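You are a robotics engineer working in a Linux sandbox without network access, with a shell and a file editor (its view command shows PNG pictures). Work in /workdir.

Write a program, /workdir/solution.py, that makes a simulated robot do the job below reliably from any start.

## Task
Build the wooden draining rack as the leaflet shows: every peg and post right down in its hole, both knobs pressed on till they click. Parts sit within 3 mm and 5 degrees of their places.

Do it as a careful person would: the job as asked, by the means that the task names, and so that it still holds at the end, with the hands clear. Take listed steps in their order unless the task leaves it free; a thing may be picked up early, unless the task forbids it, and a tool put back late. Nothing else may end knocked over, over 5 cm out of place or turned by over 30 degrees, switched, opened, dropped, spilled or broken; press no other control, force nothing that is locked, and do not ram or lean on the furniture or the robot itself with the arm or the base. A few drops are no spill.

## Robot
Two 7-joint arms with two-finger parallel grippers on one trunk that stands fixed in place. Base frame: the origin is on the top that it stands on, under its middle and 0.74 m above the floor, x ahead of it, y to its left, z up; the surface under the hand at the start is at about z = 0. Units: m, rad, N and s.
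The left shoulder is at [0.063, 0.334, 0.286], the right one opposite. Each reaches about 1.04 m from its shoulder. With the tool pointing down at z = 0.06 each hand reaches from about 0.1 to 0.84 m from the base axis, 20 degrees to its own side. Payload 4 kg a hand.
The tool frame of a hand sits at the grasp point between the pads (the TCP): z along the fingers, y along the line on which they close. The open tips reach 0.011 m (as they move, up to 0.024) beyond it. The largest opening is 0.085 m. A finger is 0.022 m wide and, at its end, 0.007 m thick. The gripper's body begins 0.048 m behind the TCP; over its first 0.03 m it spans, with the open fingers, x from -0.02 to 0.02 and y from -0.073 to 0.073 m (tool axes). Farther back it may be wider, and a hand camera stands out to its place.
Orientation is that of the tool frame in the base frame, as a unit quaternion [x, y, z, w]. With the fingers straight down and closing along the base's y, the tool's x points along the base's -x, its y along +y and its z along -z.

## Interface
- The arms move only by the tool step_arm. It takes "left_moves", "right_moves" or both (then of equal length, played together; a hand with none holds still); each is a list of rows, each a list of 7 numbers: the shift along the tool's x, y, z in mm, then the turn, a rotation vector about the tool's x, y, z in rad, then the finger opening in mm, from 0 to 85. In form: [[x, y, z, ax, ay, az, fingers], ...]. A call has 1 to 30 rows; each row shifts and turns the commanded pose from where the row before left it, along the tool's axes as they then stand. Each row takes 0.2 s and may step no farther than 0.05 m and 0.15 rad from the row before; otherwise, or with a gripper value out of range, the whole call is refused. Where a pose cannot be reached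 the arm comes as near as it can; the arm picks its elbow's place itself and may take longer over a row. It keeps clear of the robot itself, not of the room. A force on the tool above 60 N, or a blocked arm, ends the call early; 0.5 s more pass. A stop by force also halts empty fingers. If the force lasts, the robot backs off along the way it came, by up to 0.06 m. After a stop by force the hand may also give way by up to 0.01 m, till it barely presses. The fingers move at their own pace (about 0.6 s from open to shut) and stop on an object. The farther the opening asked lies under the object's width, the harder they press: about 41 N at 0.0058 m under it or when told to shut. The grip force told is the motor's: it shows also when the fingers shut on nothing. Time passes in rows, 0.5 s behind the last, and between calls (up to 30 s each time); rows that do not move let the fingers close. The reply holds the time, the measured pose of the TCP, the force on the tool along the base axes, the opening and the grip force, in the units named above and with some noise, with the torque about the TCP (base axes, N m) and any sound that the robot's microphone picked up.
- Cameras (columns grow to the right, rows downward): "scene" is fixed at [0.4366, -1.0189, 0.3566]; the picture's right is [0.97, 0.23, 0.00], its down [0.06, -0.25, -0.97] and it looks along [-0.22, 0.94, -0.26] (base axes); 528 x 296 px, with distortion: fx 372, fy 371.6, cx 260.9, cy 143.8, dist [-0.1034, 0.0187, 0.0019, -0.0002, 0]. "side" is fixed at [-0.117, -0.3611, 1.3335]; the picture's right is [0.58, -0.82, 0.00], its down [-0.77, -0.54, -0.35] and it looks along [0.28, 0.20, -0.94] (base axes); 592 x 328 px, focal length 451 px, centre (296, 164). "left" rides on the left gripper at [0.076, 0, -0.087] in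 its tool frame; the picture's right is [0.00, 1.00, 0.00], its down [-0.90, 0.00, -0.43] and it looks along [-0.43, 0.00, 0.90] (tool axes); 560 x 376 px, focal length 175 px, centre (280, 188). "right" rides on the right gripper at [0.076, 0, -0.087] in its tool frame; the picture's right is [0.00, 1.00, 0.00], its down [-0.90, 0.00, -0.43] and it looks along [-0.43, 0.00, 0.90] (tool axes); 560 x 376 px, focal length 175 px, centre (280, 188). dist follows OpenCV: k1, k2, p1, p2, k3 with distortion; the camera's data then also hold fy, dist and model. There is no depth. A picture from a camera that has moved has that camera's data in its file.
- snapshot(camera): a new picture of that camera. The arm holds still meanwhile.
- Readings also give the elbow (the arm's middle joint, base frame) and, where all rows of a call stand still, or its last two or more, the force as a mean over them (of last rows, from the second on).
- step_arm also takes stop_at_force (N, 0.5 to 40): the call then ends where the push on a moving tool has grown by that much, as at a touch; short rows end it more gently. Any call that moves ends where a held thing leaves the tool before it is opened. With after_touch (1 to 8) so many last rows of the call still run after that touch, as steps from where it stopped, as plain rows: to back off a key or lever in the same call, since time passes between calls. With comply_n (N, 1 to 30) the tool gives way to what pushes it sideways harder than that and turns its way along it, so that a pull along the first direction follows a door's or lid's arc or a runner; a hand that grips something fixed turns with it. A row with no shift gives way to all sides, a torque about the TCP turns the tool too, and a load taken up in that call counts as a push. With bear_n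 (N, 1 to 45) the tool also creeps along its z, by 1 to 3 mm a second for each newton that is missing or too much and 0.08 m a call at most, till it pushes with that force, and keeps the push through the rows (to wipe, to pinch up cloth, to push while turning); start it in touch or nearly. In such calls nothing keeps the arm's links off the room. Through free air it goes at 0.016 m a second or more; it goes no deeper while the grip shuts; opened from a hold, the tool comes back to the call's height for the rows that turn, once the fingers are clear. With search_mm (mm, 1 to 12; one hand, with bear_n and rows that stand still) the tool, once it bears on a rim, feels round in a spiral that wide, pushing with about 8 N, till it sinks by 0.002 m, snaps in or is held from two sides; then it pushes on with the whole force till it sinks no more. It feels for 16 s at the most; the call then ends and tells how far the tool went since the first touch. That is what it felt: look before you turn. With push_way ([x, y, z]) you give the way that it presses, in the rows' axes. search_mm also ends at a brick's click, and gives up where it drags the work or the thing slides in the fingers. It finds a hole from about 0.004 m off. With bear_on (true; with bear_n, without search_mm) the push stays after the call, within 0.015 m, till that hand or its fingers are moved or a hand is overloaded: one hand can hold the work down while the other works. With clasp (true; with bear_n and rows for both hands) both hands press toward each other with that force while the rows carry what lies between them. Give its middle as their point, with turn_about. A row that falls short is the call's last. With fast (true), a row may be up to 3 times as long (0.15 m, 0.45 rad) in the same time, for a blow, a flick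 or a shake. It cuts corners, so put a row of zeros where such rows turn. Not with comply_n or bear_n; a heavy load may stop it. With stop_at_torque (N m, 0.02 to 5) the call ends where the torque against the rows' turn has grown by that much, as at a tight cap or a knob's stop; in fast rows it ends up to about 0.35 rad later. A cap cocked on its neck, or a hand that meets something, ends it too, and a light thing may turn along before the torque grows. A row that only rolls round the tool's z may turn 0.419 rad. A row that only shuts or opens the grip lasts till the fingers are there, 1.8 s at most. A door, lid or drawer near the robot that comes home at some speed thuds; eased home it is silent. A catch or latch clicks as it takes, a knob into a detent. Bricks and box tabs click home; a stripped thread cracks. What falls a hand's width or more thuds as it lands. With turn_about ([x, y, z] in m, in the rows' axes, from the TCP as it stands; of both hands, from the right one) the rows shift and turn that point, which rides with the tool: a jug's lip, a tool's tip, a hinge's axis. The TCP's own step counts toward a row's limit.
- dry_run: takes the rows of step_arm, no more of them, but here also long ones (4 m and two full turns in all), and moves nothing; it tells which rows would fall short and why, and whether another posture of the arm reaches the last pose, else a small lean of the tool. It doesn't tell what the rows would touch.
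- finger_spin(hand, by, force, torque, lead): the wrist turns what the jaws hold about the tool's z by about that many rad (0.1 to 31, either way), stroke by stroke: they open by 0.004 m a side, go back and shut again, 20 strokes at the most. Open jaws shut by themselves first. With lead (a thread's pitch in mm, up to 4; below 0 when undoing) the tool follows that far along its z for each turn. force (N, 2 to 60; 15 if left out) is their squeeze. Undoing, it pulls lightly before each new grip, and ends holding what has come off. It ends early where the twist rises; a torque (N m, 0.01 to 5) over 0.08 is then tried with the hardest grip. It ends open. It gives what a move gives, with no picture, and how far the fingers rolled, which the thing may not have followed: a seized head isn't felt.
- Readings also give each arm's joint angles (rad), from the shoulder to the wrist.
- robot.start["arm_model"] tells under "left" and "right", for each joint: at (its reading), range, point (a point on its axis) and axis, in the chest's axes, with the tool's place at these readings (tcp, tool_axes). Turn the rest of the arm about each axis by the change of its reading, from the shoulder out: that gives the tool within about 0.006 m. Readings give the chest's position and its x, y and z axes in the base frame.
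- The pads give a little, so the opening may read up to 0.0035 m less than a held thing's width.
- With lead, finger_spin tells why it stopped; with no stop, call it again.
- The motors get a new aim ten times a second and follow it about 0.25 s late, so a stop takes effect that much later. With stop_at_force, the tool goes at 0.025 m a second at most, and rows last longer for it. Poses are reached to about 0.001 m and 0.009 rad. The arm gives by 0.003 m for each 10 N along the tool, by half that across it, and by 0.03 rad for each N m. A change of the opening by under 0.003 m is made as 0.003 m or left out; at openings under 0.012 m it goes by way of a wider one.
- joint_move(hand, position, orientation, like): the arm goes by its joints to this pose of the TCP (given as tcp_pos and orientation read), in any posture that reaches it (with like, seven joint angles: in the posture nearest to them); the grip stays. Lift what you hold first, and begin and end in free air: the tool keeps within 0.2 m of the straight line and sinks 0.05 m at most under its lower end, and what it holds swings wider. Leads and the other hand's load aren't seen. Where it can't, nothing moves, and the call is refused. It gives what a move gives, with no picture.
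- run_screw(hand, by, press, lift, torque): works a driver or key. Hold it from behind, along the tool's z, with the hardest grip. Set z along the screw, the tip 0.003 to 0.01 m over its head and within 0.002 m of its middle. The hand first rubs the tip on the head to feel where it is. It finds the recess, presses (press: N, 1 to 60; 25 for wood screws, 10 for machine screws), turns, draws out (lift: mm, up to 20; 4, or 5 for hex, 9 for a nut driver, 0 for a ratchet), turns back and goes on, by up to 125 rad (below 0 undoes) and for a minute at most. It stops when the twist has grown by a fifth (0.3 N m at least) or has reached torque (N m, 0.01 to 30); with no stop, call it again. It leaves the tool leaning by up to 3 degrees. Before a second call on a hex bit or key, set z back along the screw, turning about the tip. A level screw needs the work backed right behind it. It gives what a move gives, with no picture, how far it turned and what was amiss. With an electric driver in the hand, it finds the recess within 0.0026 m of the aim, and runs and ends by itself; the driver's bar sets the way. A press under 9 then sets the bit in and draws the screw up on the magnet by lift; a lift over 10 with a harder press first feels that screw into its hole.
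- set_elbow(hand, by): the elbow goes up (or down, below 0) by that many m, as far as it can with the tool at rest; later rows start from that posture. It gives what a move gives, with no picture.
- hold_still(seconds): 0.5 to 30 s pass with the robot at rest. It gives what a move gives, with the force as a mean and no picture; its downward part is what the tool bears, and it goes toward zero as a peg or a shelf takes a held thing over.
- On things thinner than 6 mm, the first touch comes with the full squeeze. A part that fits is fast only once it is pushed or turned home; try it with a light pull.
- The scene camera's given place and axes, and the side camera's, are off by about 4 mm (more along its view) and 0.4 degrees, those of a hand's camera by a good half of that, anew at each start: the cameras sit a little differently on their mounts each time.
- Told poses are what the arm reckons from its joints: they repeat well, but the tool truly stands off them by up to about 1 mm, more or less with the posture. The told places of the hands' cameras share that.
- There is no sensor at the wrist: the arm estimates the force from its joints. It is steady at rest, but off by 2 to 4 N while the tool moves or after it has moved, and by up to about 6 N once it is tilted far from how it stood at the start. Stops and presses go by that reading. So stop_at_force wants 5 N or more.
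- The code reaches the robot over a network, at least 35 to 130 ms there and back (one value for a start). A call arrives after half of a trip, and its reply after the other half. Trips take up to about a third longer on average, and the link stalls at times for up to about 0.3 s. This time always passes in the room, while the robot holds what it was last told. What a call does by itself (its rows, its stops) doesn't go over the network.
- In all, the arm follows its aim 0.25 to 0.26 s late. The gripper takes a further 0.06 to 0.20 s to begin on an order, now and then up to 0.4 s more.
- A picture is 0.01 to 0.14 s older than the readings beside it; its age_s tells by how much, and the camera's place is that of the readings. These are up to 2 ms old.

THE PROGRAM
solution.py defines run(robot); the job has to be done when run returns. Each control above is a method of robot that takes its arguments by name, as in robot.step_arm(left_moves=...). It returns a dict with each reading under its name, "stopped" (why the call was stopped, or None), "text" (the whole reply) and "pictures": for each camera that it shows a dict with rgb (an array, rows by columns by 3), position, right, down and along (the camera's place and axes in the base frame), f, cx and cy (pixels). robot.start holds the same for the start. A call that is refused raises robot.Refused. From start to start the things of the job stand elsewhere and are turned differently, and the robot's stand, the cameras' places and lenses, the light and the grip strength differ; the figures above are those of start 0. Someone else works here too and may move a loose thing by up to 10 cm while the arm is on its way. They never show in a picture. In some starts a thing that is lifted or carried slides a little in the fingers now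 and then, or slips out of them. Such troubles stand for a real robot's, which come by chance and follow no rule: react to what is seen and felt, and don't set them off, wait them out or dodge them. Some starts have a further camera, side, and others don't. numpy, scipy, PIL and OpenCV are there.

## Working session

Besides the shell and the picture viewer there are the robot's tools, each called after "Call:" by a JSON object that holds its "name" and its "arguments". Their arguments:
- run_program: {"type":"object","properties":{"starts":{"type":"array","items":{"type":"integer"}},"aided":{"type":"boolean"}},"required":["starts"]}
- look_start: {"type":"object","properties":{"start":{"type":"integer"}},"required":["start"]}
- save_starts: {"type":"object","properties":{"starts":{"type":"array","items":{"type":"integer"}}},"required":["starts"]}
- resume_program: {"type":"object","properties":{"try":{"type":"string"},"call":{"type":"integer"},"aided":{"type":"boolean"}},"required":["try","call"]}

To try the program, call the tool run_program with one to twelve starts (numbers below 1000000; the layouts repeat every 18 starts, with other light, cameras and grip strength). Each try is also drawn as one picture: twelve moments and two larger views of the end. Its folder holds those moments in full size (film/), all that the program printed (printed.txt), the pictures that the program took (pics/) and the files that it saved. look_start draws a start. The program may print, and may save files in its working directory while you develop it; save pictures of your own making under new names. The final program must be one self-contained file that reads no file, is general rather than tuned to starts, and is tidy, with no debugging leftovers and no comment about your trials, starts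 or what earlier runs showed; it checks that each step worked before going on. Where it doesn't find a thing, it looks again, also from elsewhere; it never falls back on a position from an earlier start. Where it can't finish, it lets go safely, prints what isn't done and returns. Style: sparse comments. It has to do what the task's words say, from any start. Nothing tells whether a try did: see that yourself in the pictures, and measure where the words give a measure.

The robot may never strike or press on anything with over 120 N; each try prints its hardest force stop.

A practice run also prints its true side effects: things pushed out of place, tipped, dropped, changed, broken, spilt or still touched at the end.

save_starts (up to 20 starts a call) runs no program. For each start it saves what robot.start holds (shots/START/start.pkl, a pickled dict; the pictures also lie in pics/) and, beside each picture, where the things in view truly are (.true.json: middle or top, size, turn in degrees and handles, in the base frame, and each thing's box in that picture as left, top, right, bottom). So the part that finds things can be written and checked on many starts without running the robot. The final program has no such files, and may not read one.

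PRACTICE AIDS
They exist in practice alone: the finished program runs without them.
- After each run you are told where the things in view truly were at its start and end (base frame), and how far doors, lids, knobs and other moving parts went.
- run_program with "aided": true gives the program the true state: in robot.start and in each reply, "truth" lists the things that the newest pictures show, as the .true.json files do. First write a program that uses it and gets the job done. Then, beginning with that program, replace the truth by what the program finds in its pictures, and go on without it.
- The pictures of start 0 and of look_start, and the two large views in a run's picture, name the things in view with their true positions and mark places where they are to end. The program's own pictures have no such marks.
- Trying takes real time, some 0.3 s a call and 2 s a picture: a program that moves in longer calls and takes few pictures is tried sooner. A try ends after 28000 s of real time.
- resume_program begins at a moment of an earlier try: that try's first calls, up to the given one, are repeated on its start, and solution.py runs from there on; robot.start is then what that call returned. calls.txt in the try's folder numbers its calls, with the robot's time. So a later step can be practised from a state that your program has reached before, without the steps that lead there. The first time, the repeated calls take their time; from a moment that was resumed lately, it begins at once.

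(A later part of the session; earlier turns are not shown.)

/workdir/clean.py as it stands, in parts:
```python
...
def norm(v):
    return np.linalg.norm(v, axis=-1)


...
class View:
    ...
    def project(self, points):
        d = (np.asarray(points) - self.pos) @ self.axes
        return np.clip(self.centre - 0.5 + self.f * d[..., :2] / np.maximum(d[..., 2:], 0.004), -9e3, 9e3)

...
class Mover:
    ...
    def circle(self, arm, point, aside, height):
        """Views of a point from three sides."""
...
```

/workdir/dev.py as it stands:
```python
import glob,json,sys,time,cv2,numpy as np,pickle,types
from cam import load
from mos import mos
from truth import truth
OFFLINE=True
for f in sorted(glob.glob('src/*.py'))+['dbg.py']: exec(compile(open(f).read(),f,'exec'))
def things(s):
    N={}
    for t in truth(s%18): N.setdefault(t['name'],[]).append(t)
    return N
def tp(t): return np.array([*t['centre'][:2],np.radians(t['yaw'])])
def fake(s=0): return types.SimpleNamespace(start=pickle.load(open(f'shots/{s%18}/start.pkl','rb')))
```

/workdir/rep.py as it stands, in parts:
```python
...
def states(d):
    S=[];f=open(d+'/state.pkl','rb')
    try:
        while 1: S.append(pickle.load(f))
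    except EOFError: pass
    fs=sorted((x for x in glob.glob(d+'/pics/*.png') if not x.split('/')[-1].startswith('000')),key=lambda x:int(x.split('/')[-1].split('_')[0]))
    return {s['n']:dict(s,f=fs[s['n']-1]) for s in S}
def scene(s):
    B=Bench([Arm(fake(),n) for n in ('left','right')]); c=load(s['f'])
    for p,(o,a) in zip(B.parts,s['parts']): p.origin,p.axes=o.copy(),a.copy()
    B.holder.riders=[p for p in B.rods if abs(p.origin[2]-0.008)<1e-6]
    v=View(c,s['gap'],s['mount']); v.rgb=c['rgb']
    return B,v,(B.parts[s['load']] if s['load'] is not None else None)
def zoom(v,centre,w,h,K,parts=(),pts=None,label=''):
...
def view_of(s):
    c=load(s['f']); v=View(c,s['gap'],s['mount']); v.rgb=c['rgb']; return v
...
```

```bash
cd /workdir; cat src/b_vision.py; cat v1.py rep.py
```

```text
# ---------------------------------------------------------------- seeing

class View:
    """A hand camera's picture, its colours taken relative to the table's."""

    def __init__(self, picture, gap, mount):
        self.f = picture['f']
        self.centre = np.array([picture['cx'], picture['cy']], float)
        self.told = np.asarray(picture['position'], float)
        u, _, vt = np.linalg.svd(np.stack([picture[k] for k in ('right', 'down', 'along')], 1))
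        self.told_axes = u @ vt
        self.remount(mount)
        c, s = np.cos(0.446), np.sin(0.446)
        self.tool_axes = self.told_axes @ np.array([[0, 1, 0], [-c, 0, -s], [-s, 0, c]])
        self.tool = self.told - self.tool_axes @ CAMERA
        rgb = np.asarray(picture['rgb'], np.float32)[..., :3]
        self.free = np.ones(rgb.shape[:2], np.float32)
        self.free[int(self.centre[1] + 0.72 * self.f):] = 0
        fingers = [s @ self.tool_axes.T + self.tool for s in gripper_solids(gap)[:8]]
        self.between = self.free * ~self.silhouette(fingers, 1)
        self.free[self.silhouette(fingers, 7)] = 0
        log = np.log(cv2.GaussianBlur(rgb, (0, 0), 0.8) + 6)
        lab = np.stack([log.mean(2), log[..., 0] - log[..., 1], log[..., 1] - log[..., 2]], -1)
        pixels = lab[self.free > 0][::7]
        pixels = pixels[(pixels[:, 1] > 0.05) & (pixels[:, 1] < 0.45)]
        table = np.array([4.9, 0.23, 0.38])
        if len(pixels) > 100:
            pixels = pixels[pixels[:, 2] > np.percentile(pixels[:, 2], 90) - 0.08]
            table = np.median(pixels[pixels[:, 0] >= np.percentile(pixels[:, 0], 30)], 0)
        light, red, yellow = np.moveaxis((lab - table).astype(np.float32), -1, 0)
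        self.light, self.red, self.yellow = light, red, yellow
        self.grey = cv2.GaussianBlur(rgb @ np.float32([0.45, 0.55, 0]), (0, 0), 0.6)
        paint = np.exp(table[0] + np.array([[2, 1], [-1, 1], [-1, -2]]) @ table[1:] / 3)
        tones = cv2.GaussianBlur(rgb, (0, 0), 0.6) / np.float32(paint)
        self.gold, self.jade = tones @ np.float32([-0.3, 1, -0.35]), tones @ np.float32([-0.75, 1, 0])
        self.teal = step(-red, 0.33, 0.55)
        self.wood = step(red - yellow - 0.1 * light, 0.1, 0.2) * step(red, -0.17, -0.1) * step(-light, 0, 0.15)
        self.slate = (step(-red, 0.1, 0.17) * step(-yellow, 0.2, 0.28) * step(-light, 0.1, 0.3)
                      * step(light, -1.3, -1.05) * (1 - self.teal))
        self.table = (step(yellow - 0.12 * np.minimum(light, 0), -0.16, -0.1) * step(red, -0.16, -0.11)
                      * step(yellow - red, -0.14, -0.1) * step(-yellow, -0.28, -0.2) * step(light, -1.0, -0.8))

    def remount(self, mount):
        self.pos = self.told + self.told_axes @ mount[:3]
        self.axes = self.told_axes @ Rotation.from_rotvec(mount[3:]).as_matrix()

    def project(self, points):
        d = (np.asarray(points) - self.pos) @ self.axes
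        return np.clip(self.centre - 0.5 + self.f * d[..., :2] / np.maximum(d[..., 2:], 0.004), -9e3, 9e3)

    def ray(self, uv):
        return lift((np.asarray(uv) + 0.5 - self.centre) / self.f, 1.0) @ self.axes.T

    def back(self, uv, z):
        d = self.ray(uv)
        return self.pos + d * ((z - self.pos[2]) / d[..., 2])[..., None]

    def silhouette(self, solids, grow=0):
        mask = np.zeros(self.free.shape, np.uint8)
        for s in solids:
            hull = cv2.convexHull(np.round(self.project(s) * 8).astype(np.int32))
            cv2.fillConvexPoly(mask, hull, 1, shift=3)
        return cv2.dilate(mask, np.ones((2 * grow + 1,) * 2, np.uint8)) > 0

    def without(self, parts, grow=2):
        """The same view with these parts left out."""
        view = copy.copy(self)
        solids = [s for p in parts for s in p.solids() if ((s - self.pos) @ self.axes[:, 2]).min() > 0.005]
        view.free = self.free * ~self.silhouette(solids, grow)
        return view

    def close_up(self):
        """The same view, right up to the fingers."""
        view = copy.copy(self)
        view.free = self.between
        return view

    def pick(self, image, uv, order=1):
        values = ndimage.map_coordinates(image, uv.reshape(-1, 2).T[::-1], order=order, mode='nearest')
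        return values.reshape(uv.shape[:-1])

    def sample(self, image, points):
        return self.pick(image, self.project(points))

    def sees(self, points):
        uv = self.project(points)
        inside = np.all((uv > 1) & (uv < np.array(self.free.shape[::-1]) - 2), -1)
        return inside & (self.pick(self.free, uv, 0) > 0.5)

    def edges(self, image, points, normals, reach):
        uv = self.project(points)
        along = self.project(points + 0.001 * normals) - uv
        found, rise = self.rises(image, uv, along / np.maximum(norm(along), 1e-9)[:, None], reach)
        return found, rise * self.sees(points)

    def rises(self, image, uv, along, reach):
        """Pixels near these where the image rises most in the given ways, and by how much."""
        t = np.arange(-reach - 0.5, reach + 0.6, 0.25)
        line = self.pick(image, uv[:, None] + t[:, None] * along[:, None])
        rise = ndimage.gaussian_filter1d(line, 2.0, axis=1, order=1, mode='nearest') * 4
        k = np.clip(rise.argmax(1), 1, len(t) - 2)
        a, b, c = (rise[np.arange(len(k)), k + i] for i in (-1, 0, 1))
        shift = t[k] + 0.125 * (a - c) / np.minimum(a - 2 * b + c, -1e-9)
        good = (abs(shift) < reach) & (b >= a) & (b >= c)
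        return uv + np.where(good, shift, 0)[:, None] * along, np.where(good, np.maximum(b, 0), 0)


class Shape:
    """Edge points of a flat part in its own frame; normals point from dark to light.

    With by_hue its outline must show in colour too, which a shadow's edge does not.
    Bores that may be filled don't count in a search.
    """

    def __init__(self, size, bores=(), outline=1.0, level=0.0, by_hue=False, filled=False):
        self.level, self.top = level, level + size[2]
        uv, normal, group = [], [], []
        for axis, s in itertools.product((0, 1), (-1, 1)):
            n = np.eye(2)[axis] * s
            run = np.linspace(-1, 1, int(size[1 - axis] / 0.008) + 4) * (size[1 - axis] / 2 - 0.004)
            uv.append(n * size[axis] / 2 + run[:, None] * np.eye(2)[1 - axis])
            normal.append(np.tile(n, (len(run), 1)))
            group += [-1] * len(run)
        for i, (u, v, r) in enumerate(bores):
            n = heading(np.linspace(0, 2 * np.pi, 20 if r < 0.02 else 40, endpoint=False))
            uv.append((u, v) + r * n)
            normal.append(n)
            group += [i] * len(n)
        self.uv, self.normal, self.group = np.vstack(uv), np.vstack(normal), np.array(group)
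        self.weight = np.where(self.group < 0, outline, 1.0)
        self.hued, self.sought = (self.group < 0) * int(by_hue), (self.group < 0) | (not filled)

    def points(self, view, pose):
        xy, n = place(pose, self.uv), turn(self.normal, pose[2])
        side_seen = (self.group < 0) & (((view.pos[:2] - xy) * n).sum(1) > 0)
        return lift(xy, np.where(side_seen, self.level, self.top)), lift(n, 0.0)

    def search(self, views, pose, reach, swing):
        """The pose within reach and swing at which the edges show best."""
        line = np.linspace(-reach, reach, 2 * min(int(reach / 0.0015), 7) + 1)
        shifts = lift(np.stack(np.meshgrid(line, line), -1).reshape(-1, 1, 2), 0.0)
        turns = np.linspace(-swing, swing, 2 * min(int(swing / 0.012), 5) + 1)
        score = np.zeros((len(turns), len(shifts)))
        for view in views:
            p, n = self.points(view, pose)
            images = [view.light + 1.5 * view.yellow, 0.3 * view.light + 2.2 * view.yellow]
            gy, gx = np.stack([np.gradient(cv2.GaussianBlur(i, (0, 0), 0.9)) * view.free for i in images], -1)
            d = view.project(p + 0.001 * n) - view.project(p)
            d /= norm(d)[:, None]
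            for i, a in enumerate(turns):
                uv = np.round(view.project(lift(turn(p[:, :2] - pose[:2], a) + pose[:2], p[:, 2]) + shifts)).astype(int)
                u, v = np.clip(uv[..., 0], 0, gx.shape[1] - 1), np.clip(uv[..., 1], 0, gx.shape[0] - 1)
                rise = gx[v, u, self.hued] * d[:, 0] + gy[v, u, self.hued] * d[:, 1]
                score[i] += np.tanh(rise * (u == uv[..., 0]) * (v == uv[..., 1]) / 0.1) @ self.sought
        i, k = np.unravel_index(score.argmax(), score.shape)
        return pose + [*shifts[k, 0, :2], turns[i]]

    def measure(self, view, pose, reach=2.0):
        p, n = self.points(view, pose)
        uv, rise = view.edges(view.grey, p, n, reach)
        contrast = rise / (view.pick(view.grey, uv) + 10)
        pixel = norm(p - view.pos) / view.f
        out, inner = (view.sample(view.yellow, p + s * pixel[:, None] * n) for s in (2, -2))
        no_shadow = np.maximum(step(out - inner, 0.02, 0.1), 1 - self.hued)
        return uv, p[:, 2], step(contrast, 0.025, 0.12) * self.weight * no_shadow, pixel

    def misfit(self, view, pose, seen):
        uv, z, _, pixel = seen
        off = view.back(uv, z)[:, :2] - place(pose, self.uv)
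        return (off * turn(self.normal, pose[2])).sum(1) / pixel

    def fit(self, view, pose, reach, swing):
        """Refined pose, and the share of the edges in view that agree with it."""
        if reach:
            pose = self.search([view], pose, reach, swing)
        x, kind = np.r_[pose, 0, 0], (self.group >= 0).astype(int)
        for width in (2.5, 1.5):
            seen = self.measure(view, x[:3], width)

            def cost(y):
                off = self.misfit(view, y[:3], seen) - y[3:][kind]
                return np.r_[off * seen[2], (y[:3] - pose) * (30, 30, 4), y[3:] * 2]
            x = least_squares(cost, x, loss='cauchy', f_scale=0.3, x_scale=[1e-3, 1e-3, 1e-2, 1, 1]).x
        shown = view.sees(self.points(view, x[:3])[0])
        agree = (abs(self.misfit(view, x[:3], seen) - x[3:][kind]) < 0.8) & (seen[2] > 0.1 * self.weight)
        return x[:3], (agree & shown).sum() / max(shown.sum(), 0.15 * len(self.uv))


BASE_SHAPE = Shape(BASE, BORES, 0.35)
SHAPES = {BOARD: BASE_SHAPE, BLOCK: Shape(HOLDER, SOCKET_BORES, 0.7, by_hue=True, filled=True),
          BAR: Shape(RAIL, RAIL_BORES, 0.6, by_hue=True)}


def calibrate(views, pose, mount):
    """The camera's error on its mount, from views of the base at several turns of the hand."""
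    seen = []
    for v in views:
        own, _ = BASE_SHAPE.fit(v, pose, 0.012, 0.036)
        x = np.r_[mount, own]
        for width in (4.0, 2.5, 1.5):
            s = BASE_SHAPE.measure(v, x[6:], width)

            def single(y):
                v.remount(y[:6])
                return np.r_[BASE_SHAPE.misfit(v, y[6:], s) * s[2], (y[:6] - mount) * 60]
            x = least_squares(single, x, loss='cauchy', f_scale=0.3 * width, x_scale=1e-3).x
            v.remount(x[:6])
        seen.append(BASE_SHAPE.measure(v, x[6:], 1.5))
    kind = (BASE_SHAPE.group >= 0).astype(int)

    def cost(y):
        parts = [y[:3] * 100, y[3:6] * 80]
        for v, s in zip(views, seen):
            v.remount(y[:6])
            parts.append((BASE_SHAPE.misfit(v, y[6:9], s) - y[9:][kind]) * s[2])
        return np.concatenate(parts)
    y = np.r_[mount, pose, 0, 0]
    for loss, scale in (('soft_l1', 1.0), ('cauchy', 0.35)):
        y = least_squares(cost, y, loss=loss, f_scale=scale, x_scale=[1e-3] * 9 + [1, 1]).x
    return y[:6], y[6:9]


def outline(view, solid):
    """Pixels along a convex solid's outline, their outward normals and the points there."""
    uv = view.project(solid)
    order = cv2.convexHull(uv.astype(np.float32), returnPoints=False)[:, 0]
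    order = np.r_[order, order[0]]
    length = np.r_[0, np.cumsum(norm(np.diff(uv[order], axis=0)))]
    s = np.linspace(0, length[-1], int(min(length[-1], 400)), endpoint=False)
    i = np.searchsorted(length, s, 'right') - 1
    t = ((s - length[i]) / (length[i + 1] - length[i]))[:, None]
    a, b = order[i], order[i + 1]
    d = uv[b] - uv[a]
    normal = np.stack([d[:, 1], -d[:, 0]], 1) / norm(d)[:, None]
    normal *= np.sign(((uv[a] - uv.mean(0)) * normal).sum(1))[:, None]
    depth = (solid - view.pos) @ view.axes[:, 2]
    w = t * depth[a, None] / (t * depth[a, None] + (1 - t) * depth[b, None])
    return uv[a] + t * d, normal, solid[a] + w * (solid[b] - solid[a])


def match(view, image, uv, normal, reach, contrast):
    """The shift in pixels that lays an outline on the edge of a bright thing, and the share that agrees."""
    gy, gx = np.gradient(cv2.GaussianBlur(image, (0, 0), 0.8))
    line = np.arange(-reach, reach + 0.1, 0.5 if reach < 12 else 1.0)
    shifts = np.stack(np.meshgrid(line, line), -1).reshape(-1, 2)
    q = uv + shifts[:, None]
    fall = -(view.pick(gx, q) * normal[:, 0] + view.pick(gy, q) * normal[:, 1]) * view.pick(view.free, q, 0)
    share = 1 / (abs(normal) @ abs(normal).sum(0) + 1e-6)
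    score = np.tanh(fall / contrast) @ share / share.sum() - 0.1 * (norm(shifts) / reach) ** 2
    x = np.r_[shifts[score.argmax()], 0.0]
    rows = np.c_[normal, np.ones(len(uv))]
    for width in (2.0, 1.5):
        found, rise = view.rises(-image, uv + x[:2], normal, width)
        weight = step(rise, 0.3 * contrast, contrast) * view.pick(view.free, found, 0)
        off = ((found - uv) * normal).sum(1)
        for _ in range(5):
            w = weight / (1 + ((off - rows @ x) / 0.4) ** 2)
            x += np.linalg.solve(rows.T @ (rows * w[:, None]) + np.diag([0.2, 0.2, 3.0]),
                                 rows.T @ (w * (off - rows @ x)) - [0, 0, 3.0 * x[2]])
    agree = (abs(off - rows @ x) < 0.8) & (weight > 0.2)
    shown = view.pick(view.free, uv + x[:2], 0) > 0
    return x[:2], (agree @ share) / max(shown @ share, 0.5 * share.sum())


class Sheet:
    """A grid over the table."""

    def __init__(self, cell, x=(-0.15, 0.8), y=(-0.8, 0.75)):
        self.cell, self.origin = cell, np.array([x[0], y[0]])
        self.xy = np.stack(np.meshgrid(np.arange(*x, cell), np.arange(*y, cell), indexing='ij'), -1)
        self.shape = self.xy.shape[:2]

    def index(self, xy):
        ij = np.round((np.asarray(xy)[..., :2] - self.origin) / self.cell).astype(int)
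        return np.clip(ij[..., 0], 0, self.shape[0] - 1), np.clip(ij[..., 1], 0, self.shape[1] - 1)

    def mosaic(self, views, layer, z):
        points = lift(self.xy, z)
        total, weight = np.zeros(self.shape), np.full(self.shape, 1e-3)
        for v in views:
            w = v.sees(points) * ((v.pos[2] - z) / norm(points - v.pos)) ** 4
            total += w * v.sample(getattr(v, layer), points)
            weight += w
        return (total / weight).astype(np.float32)

    def offsets(self, reach):
        n = int(reach / self.cell) + 1
        return np.stack(np.mgrid[-n:n + 1, -n:n + 1], -1) * self.cell

    def disc(self, radius):
        return (norm(self.offsets(radius)) <= radius + 1e-6).astype(np.uint8)

    def spots(self, image, size, count, area):
        """Likely poses in the area of a rectangle, or with one size a disc, that stands out."""
        offsets = self.offsets(norm(size[:2]) / 2 + 0.02)
        best, angle = np.full(self.shape, -9.0), np.zeros(self.shape)
        for a in np.arange(0, np.pi, 0.035) if len(size) > 1 else [0]:
            if len(size) > 1:
                out = (abs(turn(offsets, -a)) - np.array(size[:2]) / 2).max(-1)
            else:
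                out = norm(offsets) - size[0] / 2
            inner, ring = out < 0, (out > 0.003) & (out < 0.018)
            score = cv2.filter2D(image, -1, np.float32(inner / inner.sum() - ring / ring.sum()),
                                 borderType=cv2.BORDER_CONSTANT)
            angle[score > best] = a
            best = np.maximum(best, score)
        found, best[~area] = [], -9
        for _ in range(count):
            ij = np.unravel_index(best.argmax(), best.shape)
            found.append((best[ij], np.r_[self.xy[ij], angle[ij]]))
            best[norm(self.xy - self.xy[ij]) < min(size[0], 0.05)] = -9
        return found

    def paint(self, solids):
        """The heights of these solids."""
        heights = np.zeros(self.shape, np.float32)
        for s in sorted(solids, key=lambda s: s[:, 2].max()):
            corners = np.round((s[:, :2] - self.origin)[:, ::-1] / self.cell * 8).astype(np.int32)
            cv2.fillConvexPoly(heights, cv2.convexHull(corners), float(s[:, 2].max()), shift=3)
        return heights


COARSE, FINE = Sheet(0.004), Sheet(0.002)
COARSE_IN_FINE, FINE_IN_COARSE = FINE.index(COARSE.xy), COARSE.index(FINE.xy)
from rep import *
out=[]
for a in sys.argv[1:]:
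    d,ns=a.split(':'); d=glob.glob('runs/'+d.replace('_','_start'))[0]; S=states(d)
    for n in ns.split(','):
        s=S[int(n)]; im=cv2.imread(s['f']); cv2.putText(im,n,(2,14),0,0.5,(0,255,255),1); out.append(im)
mos(out,'viz/a.png',3,1)
from dev import *
import dev
def states(d):
    S=[];f=open(d+'/state.pkl','rb')
    try:
        while 1: S.append(pickle.load(f))
    except EOFError: pass
    fs=sorted((x for x in glob.glob(d+'/pics/*.png') if not x.split('/')[-1].startswith('000')),key=lambda x:int(x.split('/')[-1].split('_')[0]))
    return {s['n']:dict(s,f=fs[s['n']-1]) for s in S}
def scene(s):
    B=Bench([Arm(fake(),n) for n in ('left','right')]); c=load(s['f'])
    for p,(o,a) in zip(B.parts,s['parts']): p.origin,p.axes=o.copy(),a.copy()
    B.holder.riders=[p for p in B.rods if abs(p.origin[2]-0.008)<1e-6]
    v=View(c,s['gap'],s['mount']); v.rgb=c['rgb']
    return B,v,(B.parts[s['load']] if s['load'] is not None else None)
def zoom(v,centre,w,h,K,parts=(),pts=None,label=''):
    x0,y0=int(np.clip(centre[0]-w/2,0,560-w)),int(np.clip(centre[1]-h/2,0,376-h))
    im=cv2.resize(v.rgb[y0:y0+h,x0:x0+w,::-1],None,fx=K,fy=K,interpolation=cv2.INTER_CUBIC)
    def dr(U,col):
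        for u in U: cv2.circle(im,tuple(np.round((u-[x0,y0]+0.5)*K-0.5).astype(int)),0 if K<4 else 1,col,-1)
    for p in parts:
        for s in p.solids(): dr(outline(v,s)[0][::2],(0,255,0))
    if pts is not None: dr(v.project(pts),(0,0,255))
    cv2.putText(im,str(label),(2,12),0,0.45,(0,255,255),1)
    return im
def job_at(run,n):
    """A Job as it stood at look n (arm poses not restored)."""
    d=glob.glob('runs/'+run.replace('_','_start'))[0]; S=states(d)
    J=Job(fake()); B=J.bench
    def setp(s):
        for p,(o,a) in zip(B.parts,s['parts']): p.origin,p.axes=o.copy(),a.copy()
    setp(S[15]); mounts={S[k]['arm']:S[k]['mount'] for k in sorted(S)}
    first=[View(load(S[k]['f']),S[k]['gap'],mounts[S[k]['arm']]) for k in range(1,15)]
    B.find_table(first[:8]); B.map_clutter(first)
    if hasattr(B,'remember'): B.remember(first[:8])
    setp(S[n])
    B.holder.riders=[p for p in B.rods if abs(p.origin[2]-0.008)<1e-6]
    B.base.riders=[p for p in B.parts[2:] if any(norm(p.origin-B.base.at(s[2]))<0.0015 for s in J.steps)]
    return J,S
def view_of(s):
    c=load(s['f']); v=View(c,s['gap'],s['mount']); v.rgb=c['rgb']; return v
def topmap(B,*skip,K=1):
    h=B.heights(*skip)[1]; im=cv2.applyColorMap(np.uint8(np.clip(h*850,0,255)),cv2.COLORMAP_JET); im[(h==0)]=255; im[(h==0)&~B.table[FINE_IN_COARSE]]=160
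    return np.ascontiguousarray(im[::-1,::-1])
def mp(xy): i,j=FINE.index(xy); return (int(FINE.shape[1]-1-j),int(FINE.shape[0]-1-i))
if __name__=='__main__':
    out=[]
    for a in sys.argv[1:]:
        d,ns=a.split(':'); d=glob.glob('runs/'+d.replace('_','_start'))[0]; S=states(d)
        for n in ns.split(','):
            B,v,p=scene(S[int(n)])
            out.append(zoom(v,(280,200),90,150,3,[p] if p else [],BASE_SHAPE.points(v,B.base.pose)[0],a.split(':')[0]+':'+n))
    mos(out,'viz/a.png',6,1)
```

```bash
cd /workdir; python3 - <<'EOF'
from rep import *
d='runs/030_start534'; S=states(d); out=[]
for n in range(1,9):
    v=view_of(S[n]); im=v.rgb[...,::-1].copy()
    for z,c in ((0.013,(0,0,255)),):
        uv=v.project(np.array([0.523,0.043,z])); cv2.circle(im,tuple(np.int32(uv)),12,c,1)
    cv2.putText(im,str(n),(2,14),0,0.5,(0,255,255),1); out.append(im)
mos(out,'viz/a.png',3,1)
EOF
```

```text
(no output)
```

View /workdir/viz/a.png

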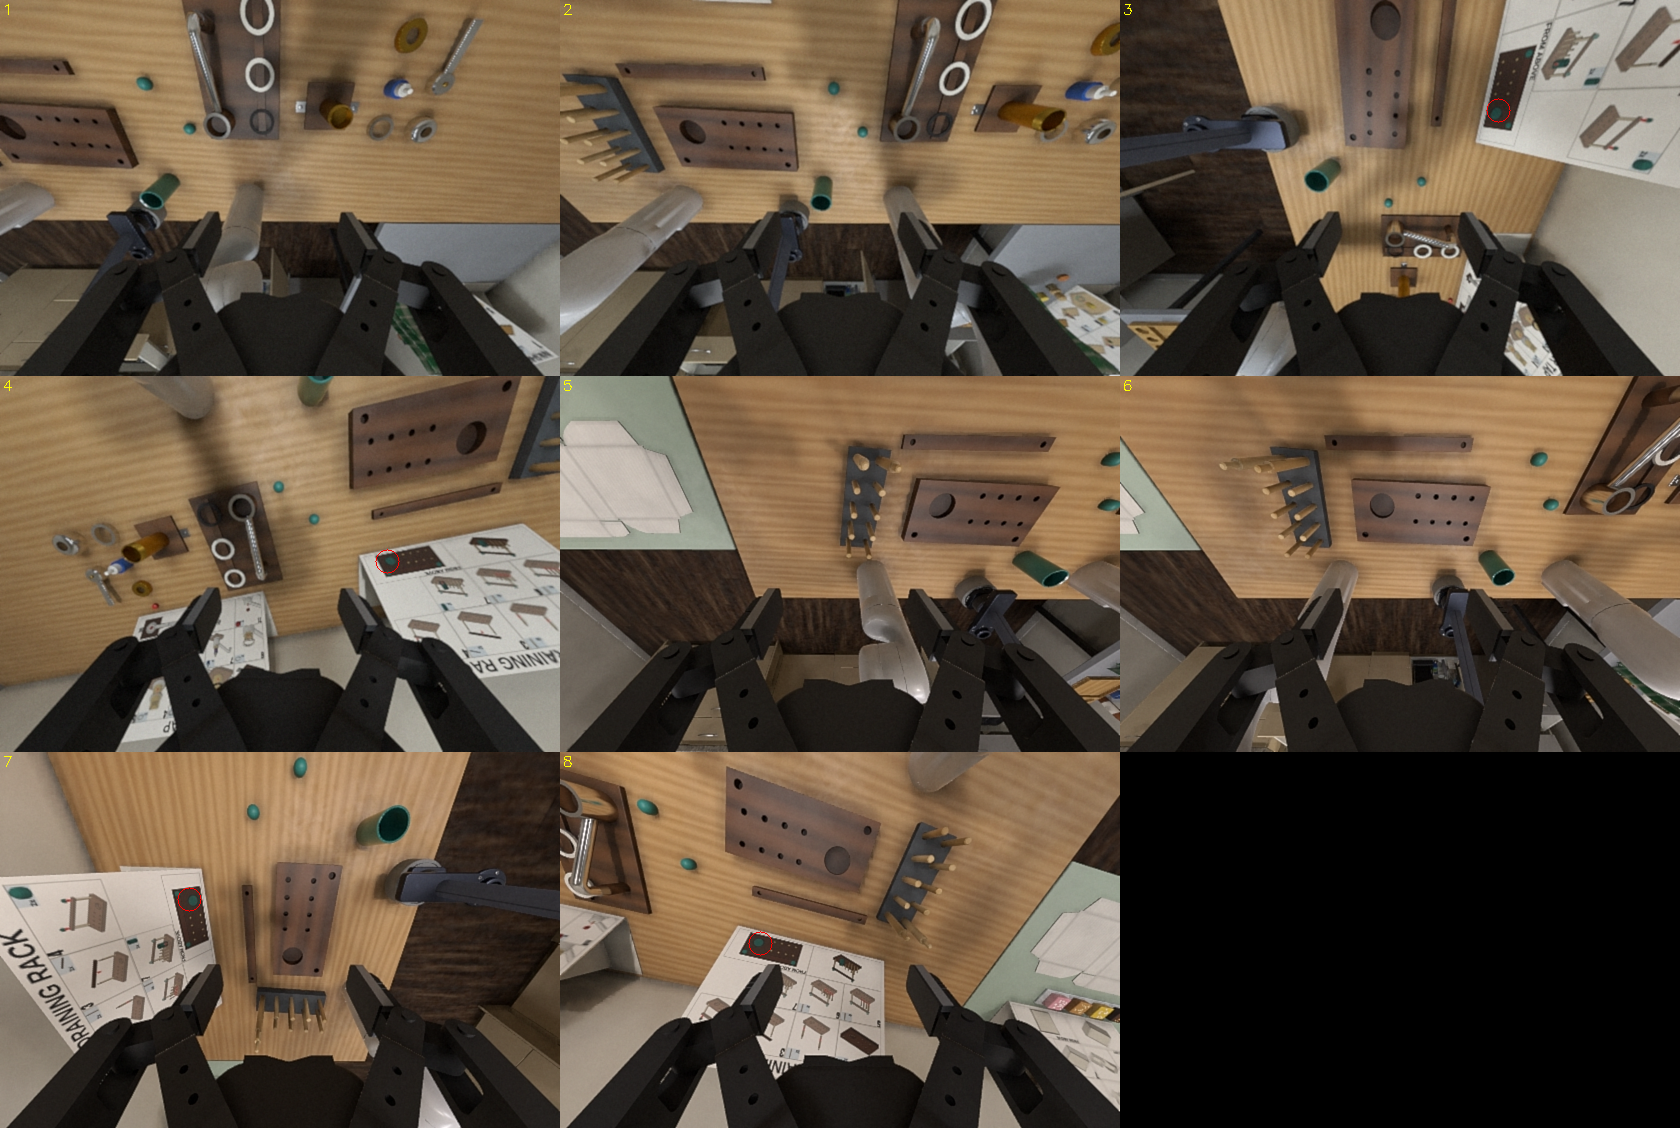

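```bash
cd /workdir; grep -n -A200 "RESULT pot" runs/030_start529/log.txt | grep -v "      [lr] t\|dry " | cut -c1-260 | head -60; ls runs/030_start529; cat src/d_afallen.py
```

```text
706:RESULT pot [-1.945 0.571 -0.691]
709-    look#103 r
710-   sight base [1.590 1.106 -1.217] 0.797
713-    look#104 r
716-    look#105 r
719-   elbow right 0.702
720-    look#106 r
721-   stayed base [-1.796 -0.614 0.344] 0.805
722-   shows post [-0.001 -0.017 0.000]
723-   shows post [0.091 0.034 -0.001]
724-   shows rail [0.140 -0.000 -0.004]
725-   shows knob [-0.000 0.000 0.000]
726-   shows knob [0.080 0.013 -0.000]
727-   shows peg [0.030 0.000 0.000]
728-   shows peg [0.000 -0.001 -0.010]
729-   shows peg [-0.040 -0.004 0.060]
730-   shows peg [0.023 0.003 0.064]
731-   shows peg [0.082 -0.038 0.000]
732-   shows peg [-0.017 -0.089 0.012]
733-   shows peg [-0.018 0.049 0.057]
734-   shows peg [0.014 0.071 0.081]
735-   shows pot [0.699 0.566 0.606]
738-    look#107 r
741-    look#108 r
744-    look#109 r
745-   hunt peg 3 ((0.039 [0.114 -0.321 0.006] [0.543 1.571]) (0.023 [0.217 -0.542 0.025] [0.835 1.128]) (0.020 [0.240 -0.520 0.051] [1.427 0.737]))
764-    look#110 r
768-    look#111 r
772-    look#112 r
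773-   hunt peg 6 ()
777-    look#113 r
781-    look#114 r
785-    look#115 r
786-   hunt peg 6 ()
790-    look#116 r
793-    look#117 r
796-    look#118 r
799-    look#119 r
806-    look#120 l
809-    look#121 l
812-    look#122 l
815-    look#123 l
816-   hunt peg 14 ((-0.015 [0.074 -0.224 0.057] [0.000 0.000]) (-0.150 [0.110 -0.283 0.006] [0.851 1.571]) (-0.228 [0.257 -0.784 0.048] [0.000 0.000]))
820-    look#124 l
823-    look#125 l
828-    look#126 l
835-    look#127 r
838-    look#128 r
843-    look#129 r
844-   hunt peg 20 ((-0.027 [0.072 -0.224 0.057] [0.000 0.000]) (-0.168 [0.266 -0.765 0.063] [3.128 0.000]))
calls.txt
film
film.png
log.txt
pics
printed.txt
solution.py
state.pkl


# ---------------------------------------------------------------- finding what has fallen

def local_mean(image, weight, sigma):
    return cv2.GaussianBlur(image * (weight + 1e-4), (0, 0), sigma) / cv2.GaussianBlur(weight + 1e-4, (0, 0), sigma)


def unlike_table(view, free):
    """Where the picture is more olive than the table about it, whose grain and shadows are not: the rods' wood is."""
    bare = ndimage.binary_erosion(view.table * free > 0.5)
    olive = np.zeros_like(free)
    for _ in range(2):
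        yellow, red = (x - local_mean(x, np.float32(bare & (olive < 0.03)), 12) for x in (view.yellow, view.red))
        olive = yellow + 0.54 * abs(yellow) - 1.76 * red
    noise = max(np.percentile(abs(olive[bare]), 60), 0.012) if bare.any() else 1.0
    odd = step(olive / noise, 2.1, 4.5) * step(view.red, -0.16, -0.11)
    return cv2.morphologyEx(odd, cv2.MORPH_OPEN, np.ones((3, 3)))


class Clues:
    """What a view says for or against a fallen part, pixel by pixel: for its faces, and for its dark openings."""

    def __init__(self, view, kind, base, holder, known):
        self.view, free = view, view.without(known).free
        dark = np.zeros_like(free)
        if kind is BAR:
            solid = (view.wood - 0.5) * ~view.silhouette(base.solids(), 2)
            dark = step(local_mean(view.light, view.wood, 8) - view.light, 0.2, 0.7) - 0.4
        elif kind in (KNOB, POT):
            mirroring = step(-view.red, 0.08, 0.22) * step(view.yellow, -0.26, -0.18) * step(-view.light, 0.1, 0.3)
            teal = np.maximum(view.teal, mirroring * (kind is POT))
            solid = np.maximum(teal - 0.5, -0.5 * step(view.light, -1.9, -1.3))
            dark = step(-view.light, 0.6, 1.1) - 0.5
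        else:
            tan = step(view.yellow, -0.25, -0.15) * step(view.yellow - view.red + 0.1 * view.light, -0.13, -0.07)
            stands = view.silhouette(base.solids() + holder.solids())
            inside, outside = (ndimage.binary_erosion(m, iterations=2, border_value=1) for m in (stands, ~stands))
            solid = (tan - 0.5) * inside + (tan * unlike_table(view, outside * free) - 0.35) * outside
        self.layers = np.float32(np.stack([solid, dark], -1) * free[..., None])
        self.layers[0] = 0
        self.sums = self.layers.cumsum(1) - self.layers / 2

    def within(self, points):
        """Each layer's total over the outline of these points."""
        hull = cv2.convexHull(np.float32(self.view.project(points)))[:, 0]
        hull = np.vstack([hull, hull[:1]])
        length = np.r_[0, np.cumsum(norm(hull[1:] - hull[:-1]))]
        u, v = (np.float32(np.interp(np.linspace(0, length[-1], 241), length, c)) for c in hull.T)
        sums = cv2.remap(self.sums, u[None, 1::2], v[None, 1::2], cv2.INTER_LINEAR, borderMode=cv2.BORDER_REPLICATE)
        return (v[2::2] - v[:-2:2]) @ sums[0]

    def pixel(self, point):
        """The area that a pixel covers at this point."""
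        offset = point - self.view.pos
        return max(offset @ self.view.axes[:, 2], 0) ** 3 / norm(offset) / self.view.f ** 2

    def support(self, kind, origin, axes):
        """How much the view speaks for the part lying so."""
        total = sum(self.within(s @ axes.T + origin)[0] for s in kind.solids)
        for mouth in kind.mouths:
            ring = mouth @ axes.T + origin
            if (self.view.pos - ring[0]) @ axes[:, 2] * (mouth[0, 2] - kind.height / 2) > 0:
                total += 2 * self.within(ring)[1]
        return total


def attitudes(kind):
    """The ways in which a part may lie, as yaw, lean and roll, and whether it rests so by itself."""
    pace = min(0.018 / kind.length, 0.5)
    limit = {BAR: 0.6, PEG: np.pi / 2, KNOB: 0}.get(kind, np.pi)
    leans = [(a, False) for a in np.arange(pace, limit, pace)] + [(a, True) for a in kind.rests]
    for (lean, rests), roll in itertools.product(leans, (0, np.pi / 2) if kind is BAR else (0,)):
        count = int(2 * np.pi / pace * (1 if kind is BAR else np.sin(lean))) + 1
        for yaw in np.arange(count) * 2 * np.pi / count:
            yield np.array([yaw, lean, roll]), rests


def guesses(clues, kind, ground, props, area):
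    """Likely poses, from dropping the part onto the ground in every attitude wherever the views show something.

    It can lean only where a prop is near.
    """
    cells, heights = COARSE.xy[area], np.arange(0.002, 0.2, 0.004)
    volume = np.zeros((*COARSE.shape, len(heights)), np.float32)
    points = lift(cells[:, None] + 0 * heights[:, None], heights)
    for c in clues:
        uv = np.float32(c.view.project(points))
        volume[area] += np.concatenate([cv2.remap(c.layers, part, None, cv2.INTER_LINEAR)[..., 0]
                                        for part in np.array_split(uv, 4)]) / len(clues)
    peaks = volume.max(-1)
    hot = peaks >= max(np.sort(peaks, None)[-400], 0.1)
    cells = COARSE.xy[area & (cv2.dilate(np.uint8(hot), COARSE.disc(0.012)) > 0)]
    found = []
    for angles, rests in attitudes(kind) if len(cells) else ():
        axes = attitude(*angles)
        probes, outer = ((p - kind.middle) @ axes.T for p in (kind.probes, kind.corners))
        ij = COARSE.index(cells[:, None] + probes[:, :2])
        sunk = probes[:, 2].min() - outer[:, 2].min()
        z = (ground[ij] - probes[:, 2]).max(1) + sunk
        values = volume[(*ij, np.clip((z[:, None] + probes[:, 2]) / 0.004, 0, len(heights) - 1).astype(int))]
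        score = values.mean(1) + 0.03 * rests
        score[~(rests | (props[ij] > z[:, None] + probes[:, 2]).any(1))] = -1
        for _ in range(2):
            k = score.argmax()
            found.append((score[k], np.r_[cells[k], z[k], angles], rests))
            score[norm(cells - cells[k]) < 0.04] = -1
    best = []
    for score, pose, rests in sorted(found, key=lambda f: -f[0]):
        if score < 0 or len(best) == 20:
            break
        marks = (kind.probes[[0, -1]] - kind.middle) @ attitude(*pose[3:]).T + pose[:3]
        if (sum(norm(p[:3] - pose[:3]) < 0.05 for p, _, _ in best) < 9
                and all(norm(marks - m).max() > 0.012 or (r, p[5]) != (rests, pose[5]) for p, r, m in best)):
            best.append((pose, rests, marks))
    return [b[:2] for b in best]


def backing(clues, kind, pose):
    """How much the views speak for the pose, as a share of the part's size."""
    axes = attitude(*pose[3:])
    areas = [c.pixel(pose[:3]) * c.support(kind, pose[:3] - axes @ kind.middle, axes) for c in clues]
    return sum(areas) / (kind.width * kind.length * max(len(areas), 1))


def closest(clues, point, count):
    return sorted(clues, key=lambda c: norm(c.view.pos - point) - c.view.sees(point))[:count]


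def polish(clues, kind, pose, rests):
    """The pose near this one that the views speak for most, and how much they do."""
    swing, clues = 0.008 / kind.length, closest(clues, pose[:3], 6)
    steps = np.diag([0.003, 0.003, 0.003, swing, swing, 0])[[0, 1, 3] if rests else [0, 1, 2, 3, 4]]

    def doubt(x):
        trial = pose + x @ steps
        sunk = max(-trial[2] - ((kind.corners - kind.middle) @ attitude(*trial[3:])[2]).min() - 0.001, 0)
        return 10 * sunk - backing(clues, kind, trial)
    simplex = np.vstack([np.zeros(len(steps)), np.eye(len(steps))])
    best = minimize(doubt, simplex[0], method='Nelder-Mead',
                    options=dict(initial_simplex=simplex, xatol=0.05, fatol=0.001, maxfev=160))
    return -(1 + 0.08 * rests) * best.fun, pose + best.x @ steps


def orient_knob(views, pose):
    """The pose with the attitude that best explains the knob's outline and the dark spot of its bore."""
    angles = [(yaw, lean, 0) for lean in KNOB.rests for yaw in np.arange(36 if lean % np.pi else 1) * np.pi / 18]
    axes = np.array([attitude(*a) for a in angles])
    corners, bore = ((points - KNOB.middle) @ axes.transpose(0, 2, 1) + pose[:3]
                     for points in (KNOB.corners, lathe((0.0015, 0), (0.0035, 0))))
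    ways = heading(np.arange(48) * np.pi / 24)
    rows, cost = lift(ways, 1.0), np.zeros(len(angles))
    for view in views:
        centre, line = view.project(pose[:3]), pose[:3] - view.pos
        extent = ((view.project(corners) - centre) @ ways.T).max(1)
        radii = np.where(ways @ ways.T > 0.3, extent[:, None] / np.maximum(ways @ ways.T, 0.3), np.inf).min(-1)
        rim = centre + radii.mean(0)[:, None] * ways
        found, rise = view.rises(np.exp(view.red), rim, ways, 0.35 * radii.mean() + 1)
        weight = step(rise / max(np.median(rise), 1e-3), 0.3, 0.6) * view.pick(view.free, found, 0)
        if weight.sum() > 30:
            off = (norm(found - centre) - radii).T
            fit = np.linalg.lstsq(rows * weight[:, None], off * weight[:, None], rcond=None)[0]
            cost += weight @ np.log1p(((off - rows @ fit) / (0.2 + 0.02 * radii.mean())) ** 2)
            body = np.median(view.pick(view.light, centre + 0.65 * (found - centre)))
            dark = step(body - view.pick(view.light, view.project(bore) + fit[:2].T[:, None]), 0.3, 0.9).mean(1)
            cost -= 50 * np.sqrt(np.maximum(axes[:, :, 2] @ line / norm(line), 0)) * (dark - 0.35)
    return np.r_[pose[:3], angles[cost.argmin()]]


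def settle(kind, pose):
    """The pose in its plainest form, at rest if it nearly is."""
    pose, up = pose.copy(), attitude(*pose[3:])[:, 2]
    if kind is not BAR:
        up *= -1 if kind is PEG and up[2] < 0 else 1
        pose[3:5] = np.arctan2(up[1], up[0]), np.arctan2(norm(up[:2]), up[2])
    pose[4] = next((lean for lean in kind.rests if abs(pose[4] - lean) < 0.007 / kind.length), pose[4])
    lowest = pose[2] + ((kind.corners - kind.middle) @ attitude(*pose[3:])[2]).min()
    pose[2] -= lowest * (lowest < 0.005)
    return pose
```

```bash
cd /workdir; python3 - <<'EOF'
from rep import *
d='runs/030_start529'; S=states(d); out=[]
for n in (104,105,106,107,108,109):
    B,v,p=scene(S[n])
    pe=[p for p in B.rods if norm(p.origin[:2]-(0.074,-0.224))<0.005]
    out.append(zoom(v,v.project(pe[0].middle),180,130,3,pe,None,n))
mos(out,'viz/a.png',3,1)
EOF
grep -h "shows" runs/02[5-9]*/log.txt runs/03*/log.txt | tr -d '[]' | awk '{s=0;for(i=3;i<=NF;i++)s+=$i; printf "%s %.3f\n",$2,s/(NF-2)}' | sort -k1,1 -k2,2g | awk '{a[$1]=a[$1]" "$2; n[$1]++} END{for(k in a) print k,n[k],substr(a[k],1,200)}'
```

```text
rail 70  0.033 0.033 0.044 0.045 0.053 0.055 0.066 0.067 0.069 0.070 0.072 0.073 0.073 0.075 0.076 0.077 0.078 0.078 0.080 0.081 0.081 0.082 0.084 0.085 0.086 0.086 0.088 0.091 0.092 0.098 0.098 0.100 0.101 0
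pot 27  0.313 0.388 0.470 0.481 0.482 0.483 0.498 0.512 0.512 0.524 0.528 0.537 0.544 0.546 0.551 0.557 0.565 0.605 0.619 0.624 0.639 0.641 0.643 0.655 0.663 0.666 0.672
knob 111  -0.011 -0.001 -0.001 -0.001 -0.001 -0.001 -0.000 -0.000 -0.000 -0.000 0.000 0.000 0.000 0.000 0.000 0.000 0.000 0.000 0.000 0.000 0.000 0.000 0.000 0.000 0.000 0.001 0.001 0.001 0.001 0.001 0.001 0.0
peg 265  -0.031 -0.019 -0.009 -0.007 -0.004 -0.002 -0.001 -0.000 0.001 0.005 0.010 0.013 0.015 0.016 0.019 0.019 0.019 0.019 0.020 0.021 0.021 0.023 0.023 0.024 0.024 0.027 0.027 0.028 0.028 0.028 0.029 0.029
post 149  -0.009 -0.008 -0.008 -0.008 -0.007 -0.007 -0.006 -0.006 -0.006 -0.006 -0.005 -0.004 -0.004 -0.003 -0.003 -0.003 -0.002 -0.002 -0.001 -0.001 0.000 0.000 0.001 0.002 0.002 0.003 0.003 0.006 0.006 0.006
```

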